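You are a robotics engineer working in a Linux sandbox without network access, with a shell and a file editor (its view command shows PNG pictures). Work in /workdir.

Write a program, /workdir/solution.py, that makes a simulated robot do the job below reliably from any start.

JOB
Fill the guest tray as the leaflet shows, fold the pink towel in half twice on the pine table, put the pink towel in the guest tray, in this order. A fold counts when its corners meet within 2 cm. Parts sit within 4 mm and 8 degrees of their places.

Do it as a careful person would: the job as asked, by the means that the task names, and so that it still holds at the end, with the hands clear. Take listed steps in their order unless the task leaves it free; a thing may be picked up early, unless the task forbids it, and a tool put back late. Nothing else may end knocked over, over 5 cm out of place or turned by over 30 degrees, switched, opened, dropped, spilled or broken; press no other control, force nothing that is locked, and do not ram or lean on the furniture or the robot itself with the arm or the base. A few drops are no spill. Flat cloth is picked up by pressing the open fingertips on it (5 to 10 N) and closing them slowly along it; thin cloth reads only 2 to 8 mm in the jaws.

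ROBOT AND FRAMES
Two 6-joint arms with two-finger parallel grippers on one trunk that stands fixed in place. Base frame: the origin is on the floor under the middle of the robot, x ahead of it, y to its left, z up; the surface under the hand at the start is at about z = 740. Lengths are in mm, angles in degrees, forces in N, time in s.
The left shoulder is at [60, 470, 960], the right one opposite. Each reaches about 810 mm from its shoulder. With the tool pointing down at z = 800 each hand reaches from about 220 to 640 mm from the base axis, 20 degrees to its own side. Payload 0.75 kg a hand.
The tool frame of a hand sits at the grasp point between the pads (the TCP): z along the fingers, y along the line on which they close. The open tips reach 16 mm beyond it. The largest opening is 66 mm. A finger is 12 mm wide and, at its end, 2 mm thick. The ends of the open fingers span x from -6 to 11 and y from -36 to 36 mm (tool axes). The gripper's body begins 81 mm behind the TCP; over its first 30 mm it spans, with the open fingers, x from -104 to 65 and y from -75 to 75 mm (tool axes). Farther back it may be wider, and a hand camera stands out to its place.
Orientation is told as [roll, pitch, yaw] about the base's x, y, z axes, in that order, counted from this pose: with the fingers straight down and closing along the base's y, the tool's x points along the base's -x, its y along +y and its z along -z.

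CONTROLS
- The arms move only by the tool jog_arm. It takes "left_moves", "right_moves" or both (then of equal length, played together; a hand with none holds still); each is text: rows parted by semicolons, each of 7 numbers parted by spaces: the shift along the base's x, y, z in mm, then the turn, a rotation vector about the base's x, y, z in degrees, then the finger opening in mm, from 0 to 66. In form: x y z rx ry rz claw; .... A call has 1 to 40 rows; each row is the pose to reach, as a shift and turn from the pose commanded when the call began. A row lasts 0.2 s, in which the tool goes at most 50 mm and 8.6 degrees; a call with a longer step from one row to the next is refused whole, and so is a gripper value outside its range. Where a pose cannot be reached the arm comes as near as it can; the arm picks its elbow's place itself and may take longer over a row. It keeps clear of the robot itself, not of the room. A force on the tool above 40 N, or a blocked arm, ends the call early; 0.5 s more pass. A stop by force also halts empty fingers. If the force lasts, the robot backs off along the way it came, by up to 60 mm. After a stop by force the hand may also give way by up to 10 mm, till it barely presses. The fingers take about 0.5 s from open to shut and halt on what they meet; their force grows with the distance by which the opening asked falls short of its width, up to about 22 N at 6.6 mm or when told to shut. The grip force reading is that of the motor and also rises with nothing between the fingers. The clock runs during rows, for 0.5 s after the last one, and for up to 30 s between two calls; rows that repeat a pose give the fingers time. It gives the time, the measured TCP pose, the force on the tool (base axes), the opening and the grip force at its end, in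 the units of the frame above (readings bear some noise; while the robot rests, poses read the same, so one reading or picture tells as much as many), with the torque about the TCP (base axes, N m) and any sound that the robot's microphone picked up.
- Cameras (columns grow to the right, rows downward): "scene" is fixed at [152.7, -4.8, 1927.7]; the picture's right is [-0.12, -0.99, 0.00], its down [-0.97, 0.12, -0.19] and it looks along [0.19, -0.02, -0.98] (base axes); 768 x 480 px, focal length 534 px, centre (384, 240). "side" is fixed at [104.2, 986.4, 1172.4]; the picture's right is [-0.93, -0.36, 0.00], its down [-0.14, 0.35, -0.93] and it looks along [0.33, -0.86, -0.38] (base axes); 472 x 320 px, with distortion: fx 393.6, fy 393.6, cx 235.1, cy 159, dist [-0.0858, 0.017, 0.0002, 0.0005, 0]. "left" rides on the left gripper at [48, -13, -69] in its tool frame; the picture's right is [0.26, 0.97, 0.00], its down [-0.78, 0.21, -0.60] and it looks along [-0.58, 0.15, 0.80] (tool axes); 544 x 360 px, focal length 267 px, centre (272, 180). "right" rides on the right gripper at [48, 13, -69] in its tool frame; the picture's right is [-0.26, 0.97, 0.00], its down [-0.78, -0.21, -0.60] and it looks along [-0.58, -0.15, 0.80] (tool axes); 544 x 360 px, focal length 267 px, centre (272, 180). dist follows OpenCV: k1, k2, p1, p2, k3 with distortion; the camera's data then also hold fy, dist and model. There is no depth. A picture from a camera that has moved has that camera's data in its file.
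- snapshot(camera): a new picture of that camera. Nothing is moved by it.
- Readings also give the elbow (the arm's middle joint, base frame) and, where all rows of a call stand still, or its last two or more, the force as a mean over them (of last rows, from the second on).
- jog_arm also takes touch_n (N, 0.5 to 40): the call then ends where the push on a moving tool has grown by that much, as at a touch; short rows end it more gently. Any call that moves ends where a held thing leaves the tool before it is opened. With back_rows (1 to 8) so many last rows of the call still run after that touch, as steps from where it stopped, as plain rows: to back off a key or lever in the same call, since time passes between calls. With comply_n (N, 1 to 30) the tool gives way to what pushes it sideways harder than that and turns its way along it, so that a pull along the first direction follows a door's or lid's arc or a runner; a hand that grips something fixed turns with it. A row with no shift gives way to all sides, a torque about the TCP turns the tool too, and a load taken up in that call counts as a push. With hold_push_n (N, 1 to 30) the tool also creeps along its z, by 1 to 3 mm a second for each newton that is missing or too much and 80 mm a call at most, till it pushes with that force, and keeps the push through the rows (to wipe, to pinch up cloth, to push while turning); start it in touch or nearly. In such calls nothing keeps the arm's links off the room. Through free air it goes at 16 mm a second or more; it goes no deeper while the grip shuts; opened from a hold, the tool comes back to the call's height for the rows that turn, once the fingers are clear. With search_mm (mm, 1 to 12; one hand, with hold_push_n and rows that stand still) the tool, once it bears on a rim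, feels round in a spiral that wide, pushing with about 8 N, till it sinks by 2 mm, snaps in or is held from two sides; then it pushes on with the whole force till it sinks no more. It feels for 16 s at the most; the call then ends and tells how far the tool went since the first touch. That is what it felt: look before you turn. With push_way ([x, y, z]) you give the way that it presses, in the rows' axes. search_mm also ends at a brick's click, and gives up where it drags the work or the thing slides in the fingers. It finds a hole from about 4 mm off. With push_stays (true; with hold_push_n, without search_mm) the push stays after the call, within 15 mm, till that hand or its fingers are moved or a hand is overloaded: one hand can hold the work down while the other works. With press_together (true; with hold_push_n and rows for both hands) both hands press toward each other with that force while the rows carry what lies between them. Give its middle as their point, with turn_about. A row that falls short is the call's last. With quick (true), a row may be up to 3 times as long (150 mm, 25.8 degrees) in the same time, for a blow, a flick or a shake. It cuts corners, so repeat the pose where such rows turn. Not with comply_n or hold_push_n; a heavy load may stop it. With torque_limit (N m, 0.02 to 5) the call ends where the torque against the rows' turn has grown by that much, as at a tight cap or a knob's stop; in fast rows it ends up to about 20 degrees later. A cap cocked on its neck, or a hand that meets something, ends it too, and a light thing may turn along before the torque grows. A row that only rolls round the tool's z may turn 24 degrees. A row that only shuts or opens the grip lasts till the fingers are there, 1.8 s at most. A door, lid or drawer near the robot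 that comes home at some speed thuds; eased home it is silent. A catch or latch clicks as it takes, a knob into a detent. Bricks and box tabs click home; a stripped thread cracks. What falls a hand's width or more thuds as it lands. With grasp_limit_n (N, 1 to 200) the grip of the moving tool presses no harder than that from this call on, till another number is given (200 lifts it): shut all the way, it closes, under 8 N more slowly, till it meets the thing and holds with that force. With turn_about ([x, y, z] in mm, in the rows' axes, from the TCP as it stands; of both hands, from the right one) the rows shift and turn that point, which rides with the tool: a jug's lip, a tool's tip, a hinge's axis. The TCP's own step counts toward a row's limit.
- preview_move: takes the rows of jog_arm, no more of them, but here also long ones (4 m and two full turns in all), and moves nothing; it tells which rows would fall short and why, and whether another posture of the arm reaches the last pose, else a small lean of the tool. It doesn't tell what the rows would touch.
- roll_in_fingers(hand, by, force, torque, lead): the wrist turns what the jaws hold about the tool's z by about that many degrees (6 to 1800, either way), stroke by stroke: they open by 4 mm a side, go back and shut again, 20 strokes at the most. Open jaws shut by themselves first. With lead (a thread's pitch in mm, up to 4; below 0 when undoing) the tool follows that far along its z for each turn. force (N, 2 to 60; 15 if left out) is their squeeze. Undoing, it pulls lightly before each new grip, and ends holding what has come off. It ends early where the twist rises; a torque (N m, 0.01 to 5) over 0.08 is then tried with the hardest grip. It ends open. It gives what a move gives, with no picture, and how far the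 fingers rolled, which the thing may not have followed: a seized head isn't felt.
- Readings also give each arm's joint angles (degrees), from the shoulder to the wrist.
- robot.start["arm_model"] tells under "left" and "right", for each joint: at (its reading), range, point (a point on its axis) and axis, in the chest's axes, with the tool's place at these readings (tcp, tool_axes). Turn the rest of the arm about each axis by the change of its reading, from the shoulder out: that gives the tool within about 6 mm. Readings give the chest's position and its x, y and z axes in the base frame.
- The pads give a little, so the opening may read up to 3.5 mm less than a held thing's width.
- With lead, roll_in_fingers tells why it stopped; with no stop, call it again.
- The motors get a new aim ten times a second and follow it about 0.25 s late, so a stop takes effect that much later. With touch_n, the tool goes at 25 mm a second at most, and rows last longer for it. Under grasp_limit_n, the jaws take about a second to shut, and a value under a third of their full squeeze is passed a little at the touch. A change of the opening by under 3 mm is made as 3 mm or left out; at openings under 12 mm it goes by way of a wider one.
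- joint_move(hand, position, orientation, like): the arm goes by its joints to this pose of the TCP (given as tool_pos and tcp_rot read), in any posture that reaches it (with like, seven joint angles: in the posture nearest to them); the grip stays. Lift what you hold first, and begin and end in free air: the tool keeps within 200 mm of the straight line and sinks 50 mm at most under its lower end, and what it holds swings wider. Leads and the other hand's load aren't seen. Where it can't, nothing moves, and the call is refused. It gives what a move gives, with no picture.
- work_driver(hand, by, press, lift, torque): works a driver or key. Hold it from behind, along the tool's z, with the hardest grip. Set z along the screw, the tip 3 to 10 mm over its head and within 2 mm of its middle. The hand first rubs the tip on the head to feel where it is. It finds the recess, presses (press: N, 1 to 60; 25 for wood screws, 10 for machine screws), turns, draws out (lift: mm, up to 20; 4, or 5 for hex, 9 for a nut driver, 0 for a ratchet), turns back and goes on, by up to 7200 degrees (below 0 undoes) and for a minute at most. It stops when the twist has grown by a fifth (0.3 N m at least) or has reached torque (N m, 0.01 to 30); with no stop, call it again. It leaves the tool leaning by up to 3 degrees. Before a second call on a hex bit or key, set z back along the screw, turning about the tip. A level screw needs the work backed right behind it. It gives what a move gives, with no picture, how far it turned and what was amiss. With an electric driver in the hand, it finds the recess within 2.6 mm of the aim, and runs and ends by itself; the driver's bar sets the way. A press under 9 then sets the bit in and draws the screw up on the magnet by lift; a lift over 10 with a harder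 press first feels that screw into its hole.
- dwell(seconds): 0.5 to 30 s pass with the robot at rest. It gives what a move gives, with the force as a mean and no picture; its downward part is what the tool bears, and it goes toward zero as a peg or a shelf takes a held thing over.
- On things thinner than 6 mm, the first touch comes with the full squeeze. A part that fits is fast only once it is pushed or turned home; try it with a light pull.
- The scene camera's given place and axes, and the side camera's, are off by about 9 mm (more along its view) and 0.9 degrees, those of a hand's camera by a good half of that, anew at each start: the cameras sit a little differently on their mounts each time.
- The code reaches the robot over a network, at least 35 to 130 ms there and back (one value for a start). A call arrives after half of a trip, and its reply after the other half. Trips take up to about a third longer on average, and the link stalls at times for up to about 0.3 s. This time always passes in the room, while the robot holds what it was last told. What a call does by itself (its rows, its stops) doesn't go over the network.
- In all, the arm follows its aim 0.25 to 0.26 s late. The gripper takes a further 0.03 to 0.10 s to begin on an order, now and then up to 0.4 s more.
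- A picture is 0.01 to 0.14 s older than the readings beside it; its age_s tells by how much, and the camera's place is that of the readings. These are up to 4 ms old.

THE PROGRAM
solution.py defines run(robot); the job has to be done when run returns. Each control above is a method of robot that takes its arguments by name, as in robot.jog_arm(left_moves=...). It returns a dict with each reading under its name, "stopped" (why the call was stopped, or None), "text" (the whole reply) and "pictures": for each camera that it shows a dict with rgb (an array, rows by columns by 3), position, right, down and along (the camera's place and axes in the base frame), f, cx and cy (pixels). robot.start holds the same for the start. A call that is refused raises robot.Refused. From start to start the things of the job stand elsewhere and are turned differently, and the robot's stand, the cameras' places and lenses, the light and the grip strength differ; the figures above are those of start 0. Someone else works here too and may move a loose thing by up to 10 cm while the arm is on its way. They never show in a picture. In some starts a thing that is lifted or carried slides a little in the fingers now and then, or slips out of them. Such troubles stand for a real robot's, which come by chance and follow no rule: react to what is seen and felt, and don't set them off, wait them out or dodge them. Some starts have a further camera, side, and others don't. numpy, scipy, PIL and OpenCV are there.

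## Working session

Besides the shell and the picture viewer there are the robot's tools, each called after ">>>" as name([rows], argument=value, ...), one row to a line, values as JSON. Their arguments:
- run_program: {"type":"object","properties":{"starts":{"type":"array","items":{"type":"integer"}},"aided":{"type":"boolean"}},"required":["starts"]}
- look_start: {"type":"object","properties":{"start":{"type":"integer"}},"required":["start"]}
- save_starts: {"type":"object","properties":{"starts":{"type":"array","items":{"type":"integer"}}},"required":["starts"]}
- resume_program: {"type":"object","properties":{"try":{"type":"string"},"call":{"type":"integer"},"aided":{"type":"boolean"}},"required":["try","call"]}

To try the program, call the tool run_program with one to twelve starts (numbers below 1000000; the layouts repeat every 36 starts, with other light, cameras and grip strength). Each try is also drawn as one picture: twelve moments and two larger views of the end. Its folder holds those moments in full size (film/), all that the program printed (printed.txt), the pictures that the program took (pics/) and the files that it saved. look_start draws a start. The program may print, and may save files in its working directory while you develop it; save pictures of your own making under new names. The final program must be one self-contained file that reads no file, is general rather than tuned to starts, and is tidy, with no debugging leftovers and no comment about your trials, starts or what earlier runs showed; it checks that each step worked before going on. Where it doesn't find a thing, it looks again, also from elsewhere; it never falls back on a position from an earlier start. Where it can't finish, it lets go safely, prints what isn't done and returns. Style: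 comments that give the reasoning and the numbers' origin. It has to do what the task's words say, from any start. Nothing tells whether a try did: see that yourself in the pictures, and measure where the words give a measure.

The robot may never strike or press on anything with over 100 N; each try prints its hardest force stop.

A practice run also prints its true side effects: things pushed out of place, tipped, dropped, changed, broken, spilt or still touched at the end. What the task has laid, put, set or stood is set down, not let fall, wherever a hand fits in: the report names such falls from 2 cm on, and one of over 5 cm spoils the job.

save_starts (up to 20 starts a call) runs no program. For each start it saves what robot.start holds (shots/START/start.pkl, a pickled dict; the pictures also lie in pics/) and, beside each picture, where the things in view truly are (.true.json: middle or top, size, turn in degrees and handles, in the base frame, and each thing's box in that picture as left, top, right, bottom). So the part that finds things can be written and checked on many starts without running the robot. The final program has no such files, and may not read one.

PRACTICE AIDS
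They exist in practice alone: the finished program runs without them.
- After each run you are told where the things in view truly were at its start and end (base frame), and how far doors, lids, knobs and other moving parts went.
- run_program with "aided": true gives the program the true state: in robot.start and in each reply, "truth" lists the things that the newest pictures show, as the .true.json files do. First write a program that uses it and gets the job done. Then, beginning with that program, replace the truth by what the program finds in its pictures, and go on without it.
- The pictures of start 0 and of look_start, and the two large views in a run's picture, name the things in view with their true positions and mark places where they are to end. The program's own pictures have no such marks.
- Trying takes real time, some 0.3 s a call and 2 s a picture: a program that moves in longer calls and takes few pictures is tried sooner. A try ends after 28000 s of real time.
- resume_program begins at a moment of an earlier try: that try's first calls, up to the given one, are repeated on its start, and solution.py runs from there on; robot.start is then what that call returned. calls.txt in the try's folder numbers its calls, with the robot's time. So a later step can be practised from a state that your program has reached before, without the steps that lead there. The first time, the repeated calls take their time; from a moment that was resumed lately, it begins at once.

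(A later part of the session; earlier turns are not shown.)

>>> run_program(starts=[7,0,3,23,5,21,2,17], aided=true)

```text
start 7: the program ran to its end; ended at 573 s after 437 calls; force stops 0; side effects: none; picture: runs/020_start7/film.png
truly, at the start (base frame, mm): soap dish middle [499.0, 442.0, 750.0], turned 77.0 degrees; guest soap middle [341.0, 387.0, 752.0], turned 7.0 degrees; tumbler middle [638.0, 513.0, 784.0], turned 89.0 degrees; guest lotion middle [339.0, 515.0, 780.0], turned -90.0 degrees; guest shampoo middle [276.0, 421.0, 780.0], turned 64.0 degrees; pink towel middle [404.0, 92.0, 759.0], its own corners [[292.0, 125.0, 743.0], [365.0, 35.0, 743.0], [524.0, -40.0, 743.0], [308.0, 100.0, 789.0]], 28% lying open; pine table top [565.0, 50.0, 740.0], turned -90.0 degrees; guest tray top [395.0, -188.0, 745.0], turned -90.0 degrees; guest tray middle [395.0, -235.0, 752.0], turned -90.0 degrees; leaflet middle [696.0, -243.0, 873.0], turned -90.0 degrees
truly, at the end (base frame, mm): soap dish middle [315.0, -332.0, 755.0], turned -91.0 degrees; guest soap middle [314.0, -331.0, 761.0], turned -92.0 degrees; tumbler middle [485.0, -333.0, 789.0], turned 3.0 degrees; guest lotion middle [406.0, -312.0, 784.0], turned -175.0 degrees; guest shampoo middle [407.0, -354.0, 784.0], turned -39.0 degrees; pink towel middle [381.0, 397.0, 755.0], its own corners [[455.0, 231.0, 744.0], [283.0, 420.0, 743.0], [286.0, 401.0, 748.0], [305.0, 496.0, 743.0]], 37% lying open; pine table top [565.0, 50.0, 740.0], turned -90.0 degrees; guest tray top [394.0, -190.0, 745.0], turned -90.0 degrees
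filled 467.9

start 0: the program ran to its end; ended at 527 s after 393 calls; force stops 0; side effects: none; picture: runs/020_start0/film.png
truly, at the start (base frame, mm): soap dish middle [553.0, 412.0, 750.0], turned -57.0 degrees; guest soap middle [324.0, 491.0, 752.0], turned -140.0 degrees; tumbler middle [402.0, 358.0, 784.0], turned -111.0 degrees; guest lotion middle [524.0, 261.0, 780.0], turned 113.0 degrees; guest shampoo middle [289.0, 252.0, 780.0], turned 27.0 degrees; pink towel middle [425.0, 7.0, 761.0], its own corners [[326.0, -53.0, 743.0], [418.0, -70.0, 750.0], [562.0, -88.0, 743.0], [343.0, -20.0, 802.0]], 28% lying open; pine table top [565.0, -50.0, 740.0], turned -90.0 degrees; guest tray top [395.0, -288.0, 745.0], turned -90.0 degrees; guest tray middle [395.0, -335.0, 752.0], turned -90.0 degrees
truly, at the end (base frame, mm): soap dish middle [318.0, -431.0, 755.0], turned 90.0 degrees; guest soap middle [316.0, -432.0, 761.0], turned 90.0 degrees; tumbler middle [485.0, -430.0, 789.0], turned 154.0 degrees; guest lotion middle [407.0, -410.0, 784.0], turned 107.0 degrees; guest shampoo middle [406.0, -452.0, 784.0], turned -45.0 degrees; pink towel middle [407.0, -96.0, 757.0], its own corners [[206.0, -130.0, 763.0], [442.0, -215.0, 756.0], [387.0, -185.0, 743.0], [461.0, -35.0, 743.0]], 31% lying open; pine table top [565.0, -50.0, 740.0], turned -90.0 degrees; guest tray top [395.0, -288.0, 745.0], turned -90.0 degrees; guest tray middle [395.0, -335.0, 752.0], turned -90.0 degrees
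filled 420.6

start 3: the program ran to its end; ended at 512 s after 381 calls; force stops 0; side effects: none; picture: runs/020_start3/film.png
truly, at the start (base frame, mm): soap dish middle [626.0, 257.0, 750.0], turned 169.0 degrees; guest soap middle [342.0, 129.0, 752.0], turned 140.0 degrees; tumbler middle [400.0, 285.0, 784.0], turned -171.0 degrees; guest lotion middle [578.0, 171.0, 780.0], turned 19.0 degrees; guest shampoo middle [442.0, 390.0, 780.0], turned 36.0 degrees; pink towel middle [508.0, -75.0, 761.0], its own corners [[404.0, -126.0, 743.0], [497.0, -150.0, 748.0], [650.0, -168.0, 743.0], [432.0, -102.0, 803.0]], 28% lying open; pine table top [615.0, -150.0, 740.0], turned -90.0 degrees; guest tray top [445.0, -388.0, 745.0], turned -90.0 degrees
truly, at the end (base frame, mm): soap dish middle [369.0, -532.0, 755.0], turned 90.0 degrees; guest soap middle [369.0, -534.0, 761.0], turned 91.0 degrees; tumbler middle [536.0, -530.0, 789.0], turned 93.0 degrees; guest lotion middle [458.0, -510.0, 784.0], turned 30.0 degrees; guest shampoo middle [457.0, -552.0, 784.0], turned -59.0 degrees; pink towel middle [438.0, 104.0, 743.0], its own corners [[318.0, -119.0, 743.0], [594.0, -100.0, 743.0], [541.0, 335.0, 743.0], [272.0, 293.0, 750.0]], 98% lying open; pine table top [615.0, -150.0, 740.0], turned -90.0 degrees; guest tray top [445.0, -388.0, 745.0], turned -90.0 degrees; guest tray middle [445.0, -435.0, 752.0], turned -90.0 degrees
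filled 397.9

start 23: the program ran to its end; ended at 553 s after 410 calls; force stops 0; side effects: none; picture: runs/020_start23/film.png
truly, at the start (base frame, mm): soap dish middle [579.0, 269.0, 750.0], turned -113.0 degrees; guest soap middle [311.0, 419.0, 752.0], turned 126.0 degrees; tumbler middle [539.0, 467.0, 784.0], turned -140.0 degrees; guest lotion middle [658.0, 394.0, 780.0], turned 90.0 degrees; guest shampoo middle [347.0, 227.0, 780.0], turned 53.0 degrees; pink towel middle [412.0, 131.0, 762.0], its own corners [[297.0, 119.0, 743.0], [399.0, 57.0, 743.0], [558.0, 42.0, 743.0], [327.0, 121.0, 800.0]], 26% lying open; pine table top [565.0, 0.0, 740.0], turned -90.0 degrees; guest tray top [395.0, -238.0, 745.0], turned -90.0 degrees; guest tray middle [395.0, -285.0, 752.0], turned -90.0 degrees; leaflet middle [723.0, -212.0, 873.0], turned -93.0 degrees
truly, at the end (base frame, mm): soap dish middle [317.0, -381.0, 755.0], turned 90.0 degrees; guest soap middle [316.0, -381.0, 761.0], turned -90.0 degrees; tumbler middle [483.0, -382.0, 789.0], turned 93.0 degrees; guest lotion middle [408.0, -360.0, 784.0], turned 69.0 degrees; guest shampoo middle [409.0, -403.0, 784.0], turned -44.0 degrees; pink towel middle [401.0, 332.0, 751.0], its own corners [[533.0, 160.0, 743.0], [264.0, 223.0, 743.0], [463.0, 360.0, 763.0], [238.0, 360.0, 755.0]], 52% lying open; pine table top [565.0, 0.0, 740.0], turned -90.0 degrees; guest tray top [395.0, -238.0, 745.0], turned -90.0 degrees
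filled 443.6

start 5: the program ran to its end; ended at 299 s after 208 calls; force stops 0; side effects: none; picture: runs/020_start5/film.png
truly, at the start (base frame, mm): soap dish middle [629.0, 181.0, 750.0], turned -174.0 degrees; guest soap middle [623.0, 337.0, 752.0], turned -73.0 degrees; tumbler middle [321.0, 230.0, 784.0], turned -91.0 degrees; guest lotion middle [479.0, 402.0, 780.0], turned 109.0 degrees; guest shampoo middle [409.0, 269.0, 780.0], turned -113.0 degrees; pink towel middle [485.0, 70.0, 759.0], its own corners [[375.0, 100.0, 743.0], [451.0, 11.0, 743.0], [609.0, -58.0, 743.0], [384.0, 71.0, 787.0]], 29% lying open; pine table top [615.0, 0.0, 740.0], turned -90.0 degrees; guest tray top [445.0, -238.0, 745.0], turned -90.0 degrees; guest tray middle [445.0, -285.0, 752.0], turned -90.0 degrees
truly, at the end (base frame, mm): soap dish middle [368.0, -381.0, 755.0], turned -90.0 degrees; guest soap middle [368.0, -381.0, 761.0], turned 87.0 degrees; tumbler middle [385.0, 126.0, 27.0], turned -102.0 degrees; guest lotion middle [479.0, 402.0, 780.0], turned 109.0 degrees; guest shampoo middle [409.0, 269.0, 780.0], turned -113.0 degrees; pink towel middle [485.0, 70.0, 759.0], its own corners [[375.0, 100.0, 743.0], [451.0, 11.0, 743.0], [609.0, -58.0, 743.0], [384.0, 71.0, 787.0]], 29% lying open; pine table top [615.0, 0.0, 740.0], turned -90.0 degrees; guest tray top [445.0, -238.0, 745.0], turned -90.0 degrees
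FAILED the tumbler is not in its place: the tumbler is not where it was

start 21: the program ran to its end; ended at 547 s after 410 calls; force stops 0; side effects: none; picture: runs/020_start21/film.png
truly, at the start (base frame, mm): soap dish middle [350.0, 466.0, 750.0], turned -83.0 degrees; guest soap middle [431.0, 350.0, 752.0], turned -145.0 degrees; tumbler middle [520.0, 409.0, 784.0], turned -155.0 degrees; guest lotion middle [415.0, 225.0, 780.0], turned -10.0 degrees; guest shampoo middle [340.0, 360.0, 780.0], turned -107.0 degrees; pink towel middle [472.0, 78.0, 761.0], its own corners [[380.0, 19.0, 743.0], [486.0, 4.0, 746.0], [633.0, 31.0, 743.0], [409.0, 29.0, 813.0]], 27% lying open; pine table top [565.0, -50.0, 740.0], turned -90.0 degrees; guest tray top [395.0, -288.0, 745.0], turned -90.0 degrees
truly, at the end (base frame, mm): soap dish middle [315.0, -431.0, 755.0], turned 89.0 degrees; guest soap middle [314.0, -430.0, 761.0], turned 90.0 degrees; tumbler middle [482.0, -431.0, 789.0], turned 75.0 degrees; guest lotion middle [407.0, -410.0, 784.0], turned -140.0 degrees; guest shampoo middle [406.0, -452.0, 784.0], turned 161.0 degrees; pink towel middle [421.0, 258.0, 751.0], its own corners [[550.0, 91.0, 743.0], [281.0, 142.0, 743.0], [489.0, 424.0, 743.0], [249.0, 296.0, 747.0]], 56% lying open; pine table top [565.0, -50.0, 740.0], turned -90.0 degrees; guest tray top [394.0, -288.0, 745.0], turned -90.0 degrees; guest tray middle [394.0, -335.0, 752.0], turned -90.0 degrees
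filled 436.2

start 2: the program ran to its end; ended at 557 s after 410 calls; force stops 0; side effects: none; picture: runs/020_start2/film.png
truly, at the start (base frame, mm): soap dish middle [579.0, 332.0, 750.0], turned 101.0 degrees; guest soap middle [470.0, 318.0, 752.0], turned -23.0 degrees; tumbler middle [351.0, 276.0, 784.0], turned -65.0 degrees; guest lotion middle [641.0, 166.0, 780.0], turned -140.0 degrees; guest shampoo middle [705.0, 189.0, 780.0], turned -28.0 degrees; pink towel middle [450.0, 8.0, 763.0], its own corners [[340.0, -23.0, 743.0], [440.0, -69.0, 743.0], [593.0, -93.0, 743.0], [356.0, -8.0, 791.0]], 26% lying open; pine table top [565.0, -50.0, 740.0], turned -90.0 degrees; guest tray top [395.0, -288.0, 745.0], turned -90.0 degrees; guest tray middle [395.0, -335.0, 752.0], turned -90.0 degrees
truly, at the end (base frame, mm): soap dish middle [319.0, -429.0, 755.0], turned -90.0 degrees; guest soap middle [318.0, -430.0, 761.0], turned 90.0 degrees; tumbler middle [484.0, -431.0, 789.0], turned -89.0 degrees; guest lotion middle [406.0, -410.0, 784.0], turned -154.0 degrees; guest shampoo middle [407.0, -453.0, 784.0], turned -102.0 degrees; pink towel middle [372.0, 111.0, 743.0], its own corners [[505.0, -106.0, 743.0], [237.0, -101.0, 752.0], [225.0, 317.0, 746.0], [499.0, 332.0, 743.0]], 98% lying open; pine table top [565.0, -50.0, 740.0], turned -90.0 degrees; guest tray top [395.0, -288.0, 745.0], turned -90.0 degrees; guest tray middle [395.0, -335.0, 752.0], turned -90.0 degrees
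filled 446.9

start 17: the program ran to its end; ended at 456 s after 358 calls; force stops 0; side effects: none; picture: runs/020_start17/film.png
truly, at the start (base frame, mm): soap dish middle [345.0, 375.0, 750.0], turned -123.0 degrees; guest soap middle [619.0, 364.0, 752.0], turned 56.0 degrees; tumbler middle [459.0, 219.0, 784.0], turned 71.0 degrees; guest lotion middle [510.0, 147.0, 780.0], turned -8.0 degrees; guest shampoo middle [476.0, 393.0, 780.0], turned -126.0 degrees; pink towel middle [467.0, -37.0, 761.0], its own corners [[353.0, -37.0, 743.0], [431.0, -99.0, 743.0], [594.0, -144.0, 743.0], [367.0, -37.0, 792.0]], 28% lying open; pine table top [615.0, -100.0, 740.0], turned -90.0 degrees; guest tray top [445.0, -338.0, 745.0], turned -90.0 degrees; guest tray middle [445.0, -385.0, 752.0], turned -90.0 degrees
truly, at the end (base frame, mm): soap dish middle [367.0, -482.0, 755.0], turned 90.0 degrees; guest soap middle [368.0, -482.0, 761.0], turned -90.0 degrees; tumbler middle [534.0, -481.0, 789.0], turned 26.0 degrees; guest lotion middle [458.0, -460.0, 784.0], turned -17.0 degrees; guest shampoo middle [458.0, -503.0, 784.0], turned 127.0 degrees; pink towel middle [390.0, 274.0, 755.0], its own corners [[304.0, 234.0, 743.0], [467.0, 101.0, 747.0], [289.0, 168.0, 754.0], [354.0, 308.0, 748.0]], 32% lying open; pine table top [615.0, -100.0, 740.0], turned -90.0 degrees; guest tray top [445.0, -338.0, 745.0], turned -90.0 degrees; guest tray middle [445.0, -385.0, 752.0], turned -90.0 degrees
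filled 425.4
FAILED no reach
```

```bash
cd /workdir; ls; ls src dev; wc -l src/*.py dev/*.py
```

```text
__pycache__
dev
pics
runs
shots
solution.py
src
start0
view
dev:
base.py
brief.sh
build.sh
cal_dish.py
cal_dish2.py
cal_tray.py
cal_tray2.py
col.py
col2.py
ed.py
endcheck.py
exp1.py
exp2.py
exp3.py
exp4.py
exp5.py
exp6.py
fits.py
hooks.py
jt.py
jt2.py
jt3.py
leaf.py
mont.py
mv.py
off.py
pics.py
replay.py
rp.py
sl.py
story.sh
t1.py
t10.py
t11.py
t12.py
t13.py
t14.py
t15.py
t16.py
t17.py
t18.py
t19.py
t2.py
t20.py
t21.py
t22.py
t3.py
t4.py
t5.py
t6.py
t7.py
t8.py
t9.py
tile.py
vis.py

src:
10_motion.py
20_shapes.py
30_vision.py
40_table.py
50_parts.py
   340 src/10_motion.py
    74 src/20_shapes.py
   487 src/30_vision.py
   152 src/40_table.py
   396 src/50_parts.py
    58 dev/base.py
    16 dev/cal_dish.py
    16 dev/cal_dish2.py
    20 dev/cal_tray.py
    22 dev/cal_tray2.py
    22 dev/col.py
    19 dev/col2.py
     4 dev/ed.py
    15 dev/endcheck.py
    36 dev/exp1.py
    22 dev/exp2.py
     8 dev/exp3.py
     6 dev/exp4.py
    22 dev/exp5.py
    69 dev/exp6.py
    11 dev/fits.py
    70 dev/hooks.py
    18 dev/jt.py
    28 dev/jt2.py
     9 dev/jt3.py
    18 dev/leaf.py
     9 dev/mont.py
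     9 dev/mv.py
    19 dev/off.py
    13 dev/pics.py
    36 dev/replay.py
    13 dev/rp.py
     8 dev/sl.py
    23 dev/t1.py
    24 dev/t10.py
    10 dev/t11.py
    19 dev/t12.py
    15 dev/t13.py
    16 dev/t14.py
    11 dev/t15.py
    20 dev/t16.py
     9 dev/t17.py
     8 dev/t18.py
    23 dev/t19.py
    34 dev/t2.py
    14 dev/t20.py
    20 dev/t21.py
    10 dev/t22.py
    12 dev/t3.py
     8 dev/t4.py
    11 dev/t5.py
    11 dev/t6.py
    31 dev/t7.py
    10 dev/t8.py
    12 dev/t9.py
    11 dev/tile.py
    76 dev/vis.py
  2503 total
```

```bash
cd /workdir; cat src/00*.py src/10_motion.py
```

```text
import copy
import itertools

import cv2
import numpy as np
from scipy import ndimage, optimize
from scipy.spatial import ConvexHull
from scipy.spatial.transform import Rotation

TABLE_Z = 740.0
UP = np.array([0.0, 0.0, 1.0])


class Failed(Exception):
    """A step that did not work out; the message says which."""


# --------------------------------------------------------------------------
# Geometry and kinematics
# --------------------------------------------------------------------------

DOWN = np.diag([-1.0, 1.0, -1.0])    # tool axes at roll = pitch = yaw = 0
# Link sizes, read off robot.start["arm_model"].
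UPPER_ARM = np.array([60.0, 0.0, 300.0])
FOREARM = 300.0
WRIST_TO_TCP = 199.7
TIP = 16.0                           # the fingertips reach this far past the TCP
OPEN = 66.0


def unit(v):
    v = np.asarray(v, float)
    return v / (np.linalg.norm(v, axis=-1, keepdims=True) + 1e-12)


def norm(v):
    return float(np.linalg.norm(v))


def wrap(angle, period=360.0):
    return (angle + period / 2) % period - period / 2


def heading(v):
    return float(np.degrees(np.arctan2(v[1], v[0])))


def toward(angle):
    a = np.radians(angle)
    return np.array([np.cos(a), np.sin(a), 0.0])


def at_height(p, z):
    return np.array([p[0], p[1], z], float)


def rot_z(angle):
    c, s = np.cos(np.radians(angle)), np.sin(np.radians(angle))
    return np.array([[c, -s, 0], [s, c, 0], [0, 0, 1]])


def rot_y(angle):
    c, s = np.cos(np.radians(angle)), np.sin(np.radians(angle))
    return np.array([[c, 0, s], [0, 1, 0], [-s, 0, c]])


def rot_vec(v):
    return cv2.Rodrigues(np.radians(np.asarray(v, float)))[0]


def turn_between(a, b):
    """Rotation vector in degrees, base axes, that takes axes a to axes b."""
    return Rotation.from_matrix(b @ a.T).as_rotvec(degrees=True)


def tool_axes(yaw, tilt=0.0, spin=0.0):
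    """Fingers lean by tilt toward the heading yaw. Without spin they close
    level, across that heading, and the hand's camera looks along it."""
    return rot_z(yaw) @ rot_y(-tilt) @ rot_z(spin) @ DOWN


class Hand:
    """One arm: its kinematics, what has been learnt about its errors, and
    its latest readings."""

    def __init__(self, name, start):
        self.name = name
        self.side = 1 if name == "left" else -1
        self.shoulder = (np.array(start["arm_model"][name]["point"][1])
                         + start["chest position"])
        self.zero = np.zeros(6)          # true joint angles minus read ones
        self.shift = np.zeros(3)         # the shoulder's true place minus the told one
        self.lag_bias = np.zeros((2, 6))
        self.forward = np.ones(6, int)   # the way that each joint last went
        self.extra = np.zeros(6)         # the lag that lag_band did not foresee, last time in free air
        self.opening = OPEN              # as commanded
        self.read(start)
        self.command = self.q            # the joint angles of the commanded pose
        self.in_step = False             # whether that is known exactly

    def read(self, reply):
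        axes = Rotation.from_euler("xyz", reply[self.name + "_tcp_rot"], degrees=True).as_matrix() @ DOWN
        rough = np.delete(reply[self.name + "_joint angles"], 2)
        # The tool's pose is told more finely than the joints, except with the arm straight.
        fine = self.joints(reply[self.name + "_tool_pos"] + self.shift, axes, rough)
        self.q = fine if fine is not None and np.abs(fine - rough).max() < 1 else rough
        self.width = reply[self.name + "_width"]
        self.force = np.array(reply[self.name + "_contact_force"])

    def chain(self, q):
        """Elbow, wrist, TCP and tool axes at the joint angles q."""
        axes = rot_z(-self.side * q[0]) @ rot_y(q[1])
        elbow = self.shoulder + axes @ UPPER_ARM
        axes = axes @ rot_y(q[2])
        wrist = elbow + FOREARM * axes[:, 2]
        axes = axes @ rot_z(-self.side * q[3]) @ rot_y(q[4]) @ rot_z(-self.side * q[5])
        return elbow, wrist, wrist + WRIST_TO_TCP * axes[:, 2], axes

    def tool(self, q):
        return self.chain(q)[2:]

    def joints(self, p, axes, like=None):
        """Joint angles for a tool pose, elbow up, or None beyond the reach."""
        w = np.asarray(p) - WRIST_TO_TCP * axes[:, 2] - self.shoulder
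        d, upper = norm(w), norm(UPPER_ARM)
        if not 60 < d < upper + FOREARM:
            return None
        aim = np.degrees(np.arctan2(norm(w[:2]), w[2]))
        lift = aim - np.degrees(np.arccos((upper ** 2 + d * d - FOREARM ** 2) / (2 * upper * d))
                                + np.arctan2(UPPER_ARM[0], UPPER_ARM[2]))
        fore = aim + np.degrees(np.arccos((FOREARM ** 2 + d * d - upper ** 2) / (2 * FOREARM * d)))
        m = (rot_z(heading(w)) @ rot_y(fore)).T @ axes
        roll, pitch = heading(m[:, 2]), np.degrees(np.arccos(np.clip(m[2, 2], -1, 1)))
        spin = heading(((rot_z(roll) @ rot_y(pitch)).T @ m)[:, 0])
        s = -self.side
        q = np.array([s * heading(w), lift, fore - lift, s * roll, pitch, s * spin])
        if like is not None and abs(wrap(q[3] - like[3])) > 90:
            q[3:] = wrap(q[3] + 180), -q[4], wrap(q[5] + 180)    # the mirrored wrist
        return q

    def can_reach(self, p, axes):
        """Within the joint ranges of arm_model by a margin, and off the
        straight elbow and straight wrist, where small moves need large turns."""
        q = self.joints(p, axes)
        if q is None:
            return False
        q = q - self.zero
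        return bool(-45 < q[1] < 66 and 42 < q[2] < 160 and abs(q[3]) < 100
                    and 10 < q[4] < 120 and abs(q[5]) < 168)

    def can_pass(self, p, axes):
        """Whether rows may lead through this pose. Near a straight wrist the arm would flip over."""
        q = self.joints(p, axes)
        return q is None or bool(q[2] < 165 and abs(q[3]) < 110 and q[4] > 9)

    def leaned(self, p, axes):
        """These tool axes, leant away from the shoulder no more than it takes
        to bring p within reach. The wrist then comes up to 200 mm nearer."""
        outward = unit(np.asarray(p) - self.shoulder)
        pivot = unit(np.cross(axes[:, 2], outward))
        for angle in np.arange(0, np.degrees(np.arccos(np.clip(axes[:, 2] @ outward, -1, 1))) + 1):
            leant = rot_vec(angle * pivot) @ axes
            q = self.joints(p, leant)
            if q is not None and q[1] - self.zero[1] < 67.5 and q[2] > 39:
                return leant
        raise Failed("the %s hand cannot reach %s" % (self.name, np.round(p)))

    def pose(self):
        """Where the TCP truly is, and the tool's axes."""
        return self.tool(self.q + self.zero)

    @property
    def place(self):
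        return self.pose()[0]

    @property
    def axes(self):
        return self.pose()[1]

    def bearing(self, p):
        return heading(np.asarray(p)[:2] - self.shoulder[:2])

    def between(self, a, b, t):
        """A fraction t of the way from pose a to pose b. The tool turns the
        way round that keeps the wrist off its stop, which lies straight back."""
        first, last = (wrap(heading(axes[:, 1]) - 90 - self.bearing(p)) + self.bearing(p) for p, axes in (a[:2], b[:2]))
        rest = turn_between(rot_z(last - first) @ a[1], b[1])
        return a[0] + t * (b[0] - a[0]), rot_vec(t * rest) @ rot_z(t * (last - first)) @ a[1]

    def lag_band(self, q):
        """Command minus angle at which each joint slides backward (row 0) and
        forward (row 1). Measured by stepping the joints to and fro; the
        shoulder's share grows with the lever of the arm's weight."""
        elbow, wrist = self.chain(q)[:2]
        lever = norm((elbow - self.shoulder)[:2]) + norm((wrist - self.shoulder)[:2])
        return self.lag_bias + [[-0.17, -0.5 - 0.0033 * lever, -0.6, -0.17, -0.33, -0.12],
                                [0.17, 0.3 - 0.00103 * lever, 0.18, 0.17, 0.02, 0.2]]


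def blend(a, b, t):
    """The pose a fraction t of the straight way from pose a to pose b."""
    return a[0] + t * (np.asarray(b[0]) - a[0]), rot_vec(t * turn_between(a[1], b[1])) @ a[1]


def rows_needed(a, b, step, turn=7.0):
    return max(1, int(np.ceil(max(norm(np.asarray(b[0]) - a[0]) / step, norm(turn_between(a[1], b[1])) / turn))))


class Rig:
    """Moves the hands through true poses and takes pictures."""

    def __init__(self, robot):
        self.robot = robot
        self.left, self.right = Hand("left", robot.start), Hand("right", robot.start)
        self.hands = (self.left, self.right)
        self.stopped = None

    def note(self, reply):
        for hand in self.hands:
            hand.read(reply)
        self.stopped = reply["stopped"]
        self.time = reply["time"]

    def jump(self, hand, p, axes):
        """Go by the joints to a pose in free air. Unlike the rows, this order
        is absolute, so afterwards the commanded pose is known exactly."""
        command = hand.joints(p, hand.leaned(p, axes)) - hand.zero
        p, axes = hand.tool(command)
        angles = Rotation.from_matrix(axes @ DOWN).as_euler("xyz", degrees=True)
        self.note(self.robot.joint_move(hand=hand.name, position=(p - hand.shift).tolist(),
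                                        orientation=angles.tolist(), like=np.insert(command, 2, 0).tolist()))
        hand.command, hand.in_step, hand.extra = command, not self.stopped, np.zeros(6)

    def play(self, paths, free=True, **options):
        """Run each hand through its list of poses, one pose a row; a third
        entry in a pose sets the opening. Every joint is commanded ahead of
        its aim by the lag at which it begins to slide, since the dead band
        would otherwise cost up to 25 mm at the tool. `free` says that nothing
        is touched, so that the lag at the end can be learnt from."""
        commands, ends, each = {}, {}, np.arange(6)
        for hand, path in paths.items():
            q, last = hand.q, hand.place
            commands[hand] = [(*hand.tool(hand.command), hand.opening)]
            for pose in path:
                aim = hand.joints(pose[0], hand.leaned(pose[0], pose[1]), q + hand.zero) - hand.zero
                # Turning back costs more in accuracy than a quarter of a degree is worth.
                goes = np.abs(aim - q) > np.where((aim > q) == hand.forward, 0.1, 0.25)
                hand.forward, q = np.where(goes, aim > q, hand.forward), np.where(goes, aim, q)
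                hand.extra, last = hand.extra * np.exp(-norm(pose[0] - last) / 200), pose[0]
                command = aim + hand.lag_band(aim)[hand.forward, each] + hand.extra
                commands[hand].append((*hand.tool(command), pose[2] if len(pose) > 2 else commands[hand][-1][2]))
            ends[hand] = (command, np.abs(aim - hand.q) > 1)
        self.send(commands, options)
        for hand, (command, moved) in ends.items():
            hand.command = command
            if options.get("hold_push_n") or self.stopped:
                # The command was cut short and has been set to where the tool is.
                hand.command, hand.in_step = hand.q, False
            elif free:
                unforeseen = command - hand.q - hand.lag_band(hand.q)[hand.forward, each]
                learnt = 0.2 * moved * np.clip(unforeseen, -0.6, 0.6)
                hand.lag_bias[hand.forward, each] += learnt
                hand.extra = np.clip(unforeseen - learnt, -1.5, 1.5)

    def send(self, commands, options):
        """Send lists of commanded poses, each beginning with the present one."""
        fine = {hand: poses[:1] for hand, poses in commands.items()}
        stretch = 3 if options.get("quick") else 1
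        for k in range(1, len(next(iter(commands.values())))):
            # A row may go 50 mm and 8.6 degrees at most.
            n = max(rows_needed(c[k - 1], c[k], 49 * stretch, 8.4 * stretch) for c in commands.values())
            for hand, c in commands.items():
                fine[hand] += [(*blend(c[k - 1], c[k], i / n), c[k][2]) for i in range(1, n + 1)]
        for first in range(0, len(next(iter(fine.values()))) - 1, 40):
            rows = {}
            for hand, poses in fine.items():
                p0, axes0, _ = poses[first]
                part = poses[first + 1:first + 41]
                rows[hand.name + "_moves"] = "; ".join(
                    " ".join("%.3f" % v for v in (*(p - p0), *turn_between(axes0, axes), opening))
                    for p, axes, opening in part)
                hand.opening = part[-1][2]
            self.note(self.robot.jog_arm(**rows, **options))
            if self.stopped:
                return

    def move(self, goals, step=35.0, free=True, **options):
        """Move in straight lines through each hand's list of poses, the hands
        in step, by about `step` mm a row, easing into the last pose."""
        paths = {hand: [] for hand in goals}
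        last = {hand: hand.pose() for hand in goals}
        legs = len(next(iter(goals.values())))
        for k in range(legs):
            n = max(rows_needed(last[hand], poses[k], step) for hand, poses in goals.items())
            parts = np.arange(1, n + 1) / n
            if k == legs - 1 and max(norm(poses[k][0] - last[hand][0]) for hand, poses in goals.items()) > 12 * n:
                parts = np.insert(parts, n - 1, 1 - 0.3 / n)
            for hand, poses in goals.items():
                paths[hand] += [blend(last[hand], poses[k], t) + tuple(poses[k][2:]) for t in parts]
                last[hand] = poses[k]
        self.play(paths, free, **options)

    def expect(self, goals):
        """Make sure that the last move ran to its end and got there."""
        if self.stopped:
            raise Failed(self.stopped)
        for hand, pose in goals.items():
            if norm(hand.place - pose[0]) > 25:
                raise Failed("the %s hand fell short of its aim" % hand.name)

    def approach(self, hand, pose):
        """Come down onto a pose from 16 mm above and a little aside, so that
        the shoulder's joints and the elbow all arrive in a definite direction."""
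        wrist = pose[0] - WRIST_TO_TCP * pose[1][:, 2] - hand.shoulder
        aside = rot_z(heading(wrist)) @ [4.5 if wrist[2] > 0 else -4.5, 4, 0]
        self.play({hand: [(pose[0] + height * UP + share * aside, pose[1])
                          for height, share in ((14, 1), (16, 1), (9, 0.5), (3, 0), (0, 0))]})

    def settle(self, hand, pose, within=1.0, tries=3):
        """Approach a pose again until the hand is no further off than `within`,
        or twice that in height; returns how far off it is. A joint that turns back
        for a small step misses by up to 5 mm, but the same approach repeats to 0.7 mm."""
        for left in range(tries, -1, -1):
            off = norm((hand.place - pose[0]) * [1, 1, 0.5])
            if off <= within or not left:
                return off
            self.approach(hand, pose)

    def grip(self, openings, rows=1, relax=False, **options):
        """Change the openings evenly over some rows. The arms keep their push or,
        to relax, give it up. The gripper leaves out steps of under 3 mm."""
        commands, ends = {}, {}
        for hand, opening in openings.items():
            ends[hand] = hand.q + hand.lag_band(hand.q).mean(0) if relax else hand.command
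            first = np.clip(hand.width if opening > hand.opening else hand.opening, 0, OPEN)
            commands[hand] = [(*hand.tool(hand.command), hand.opening)] + [(*hand.tool(ends[hand]), hand.opening)] * relax
            commands[hand] += [(*hand.tool(ends[hand]), w) for w in np.linspace(first, opening, rows + 1)[1:]]
        self.send(commands, options)
        for hand, command in ends.items():
            hand.command, hand.in_step = (hand.q, False) if self.stopped else (command, hand.in_step)cat: 'src/00*.py': No such file or directory
```

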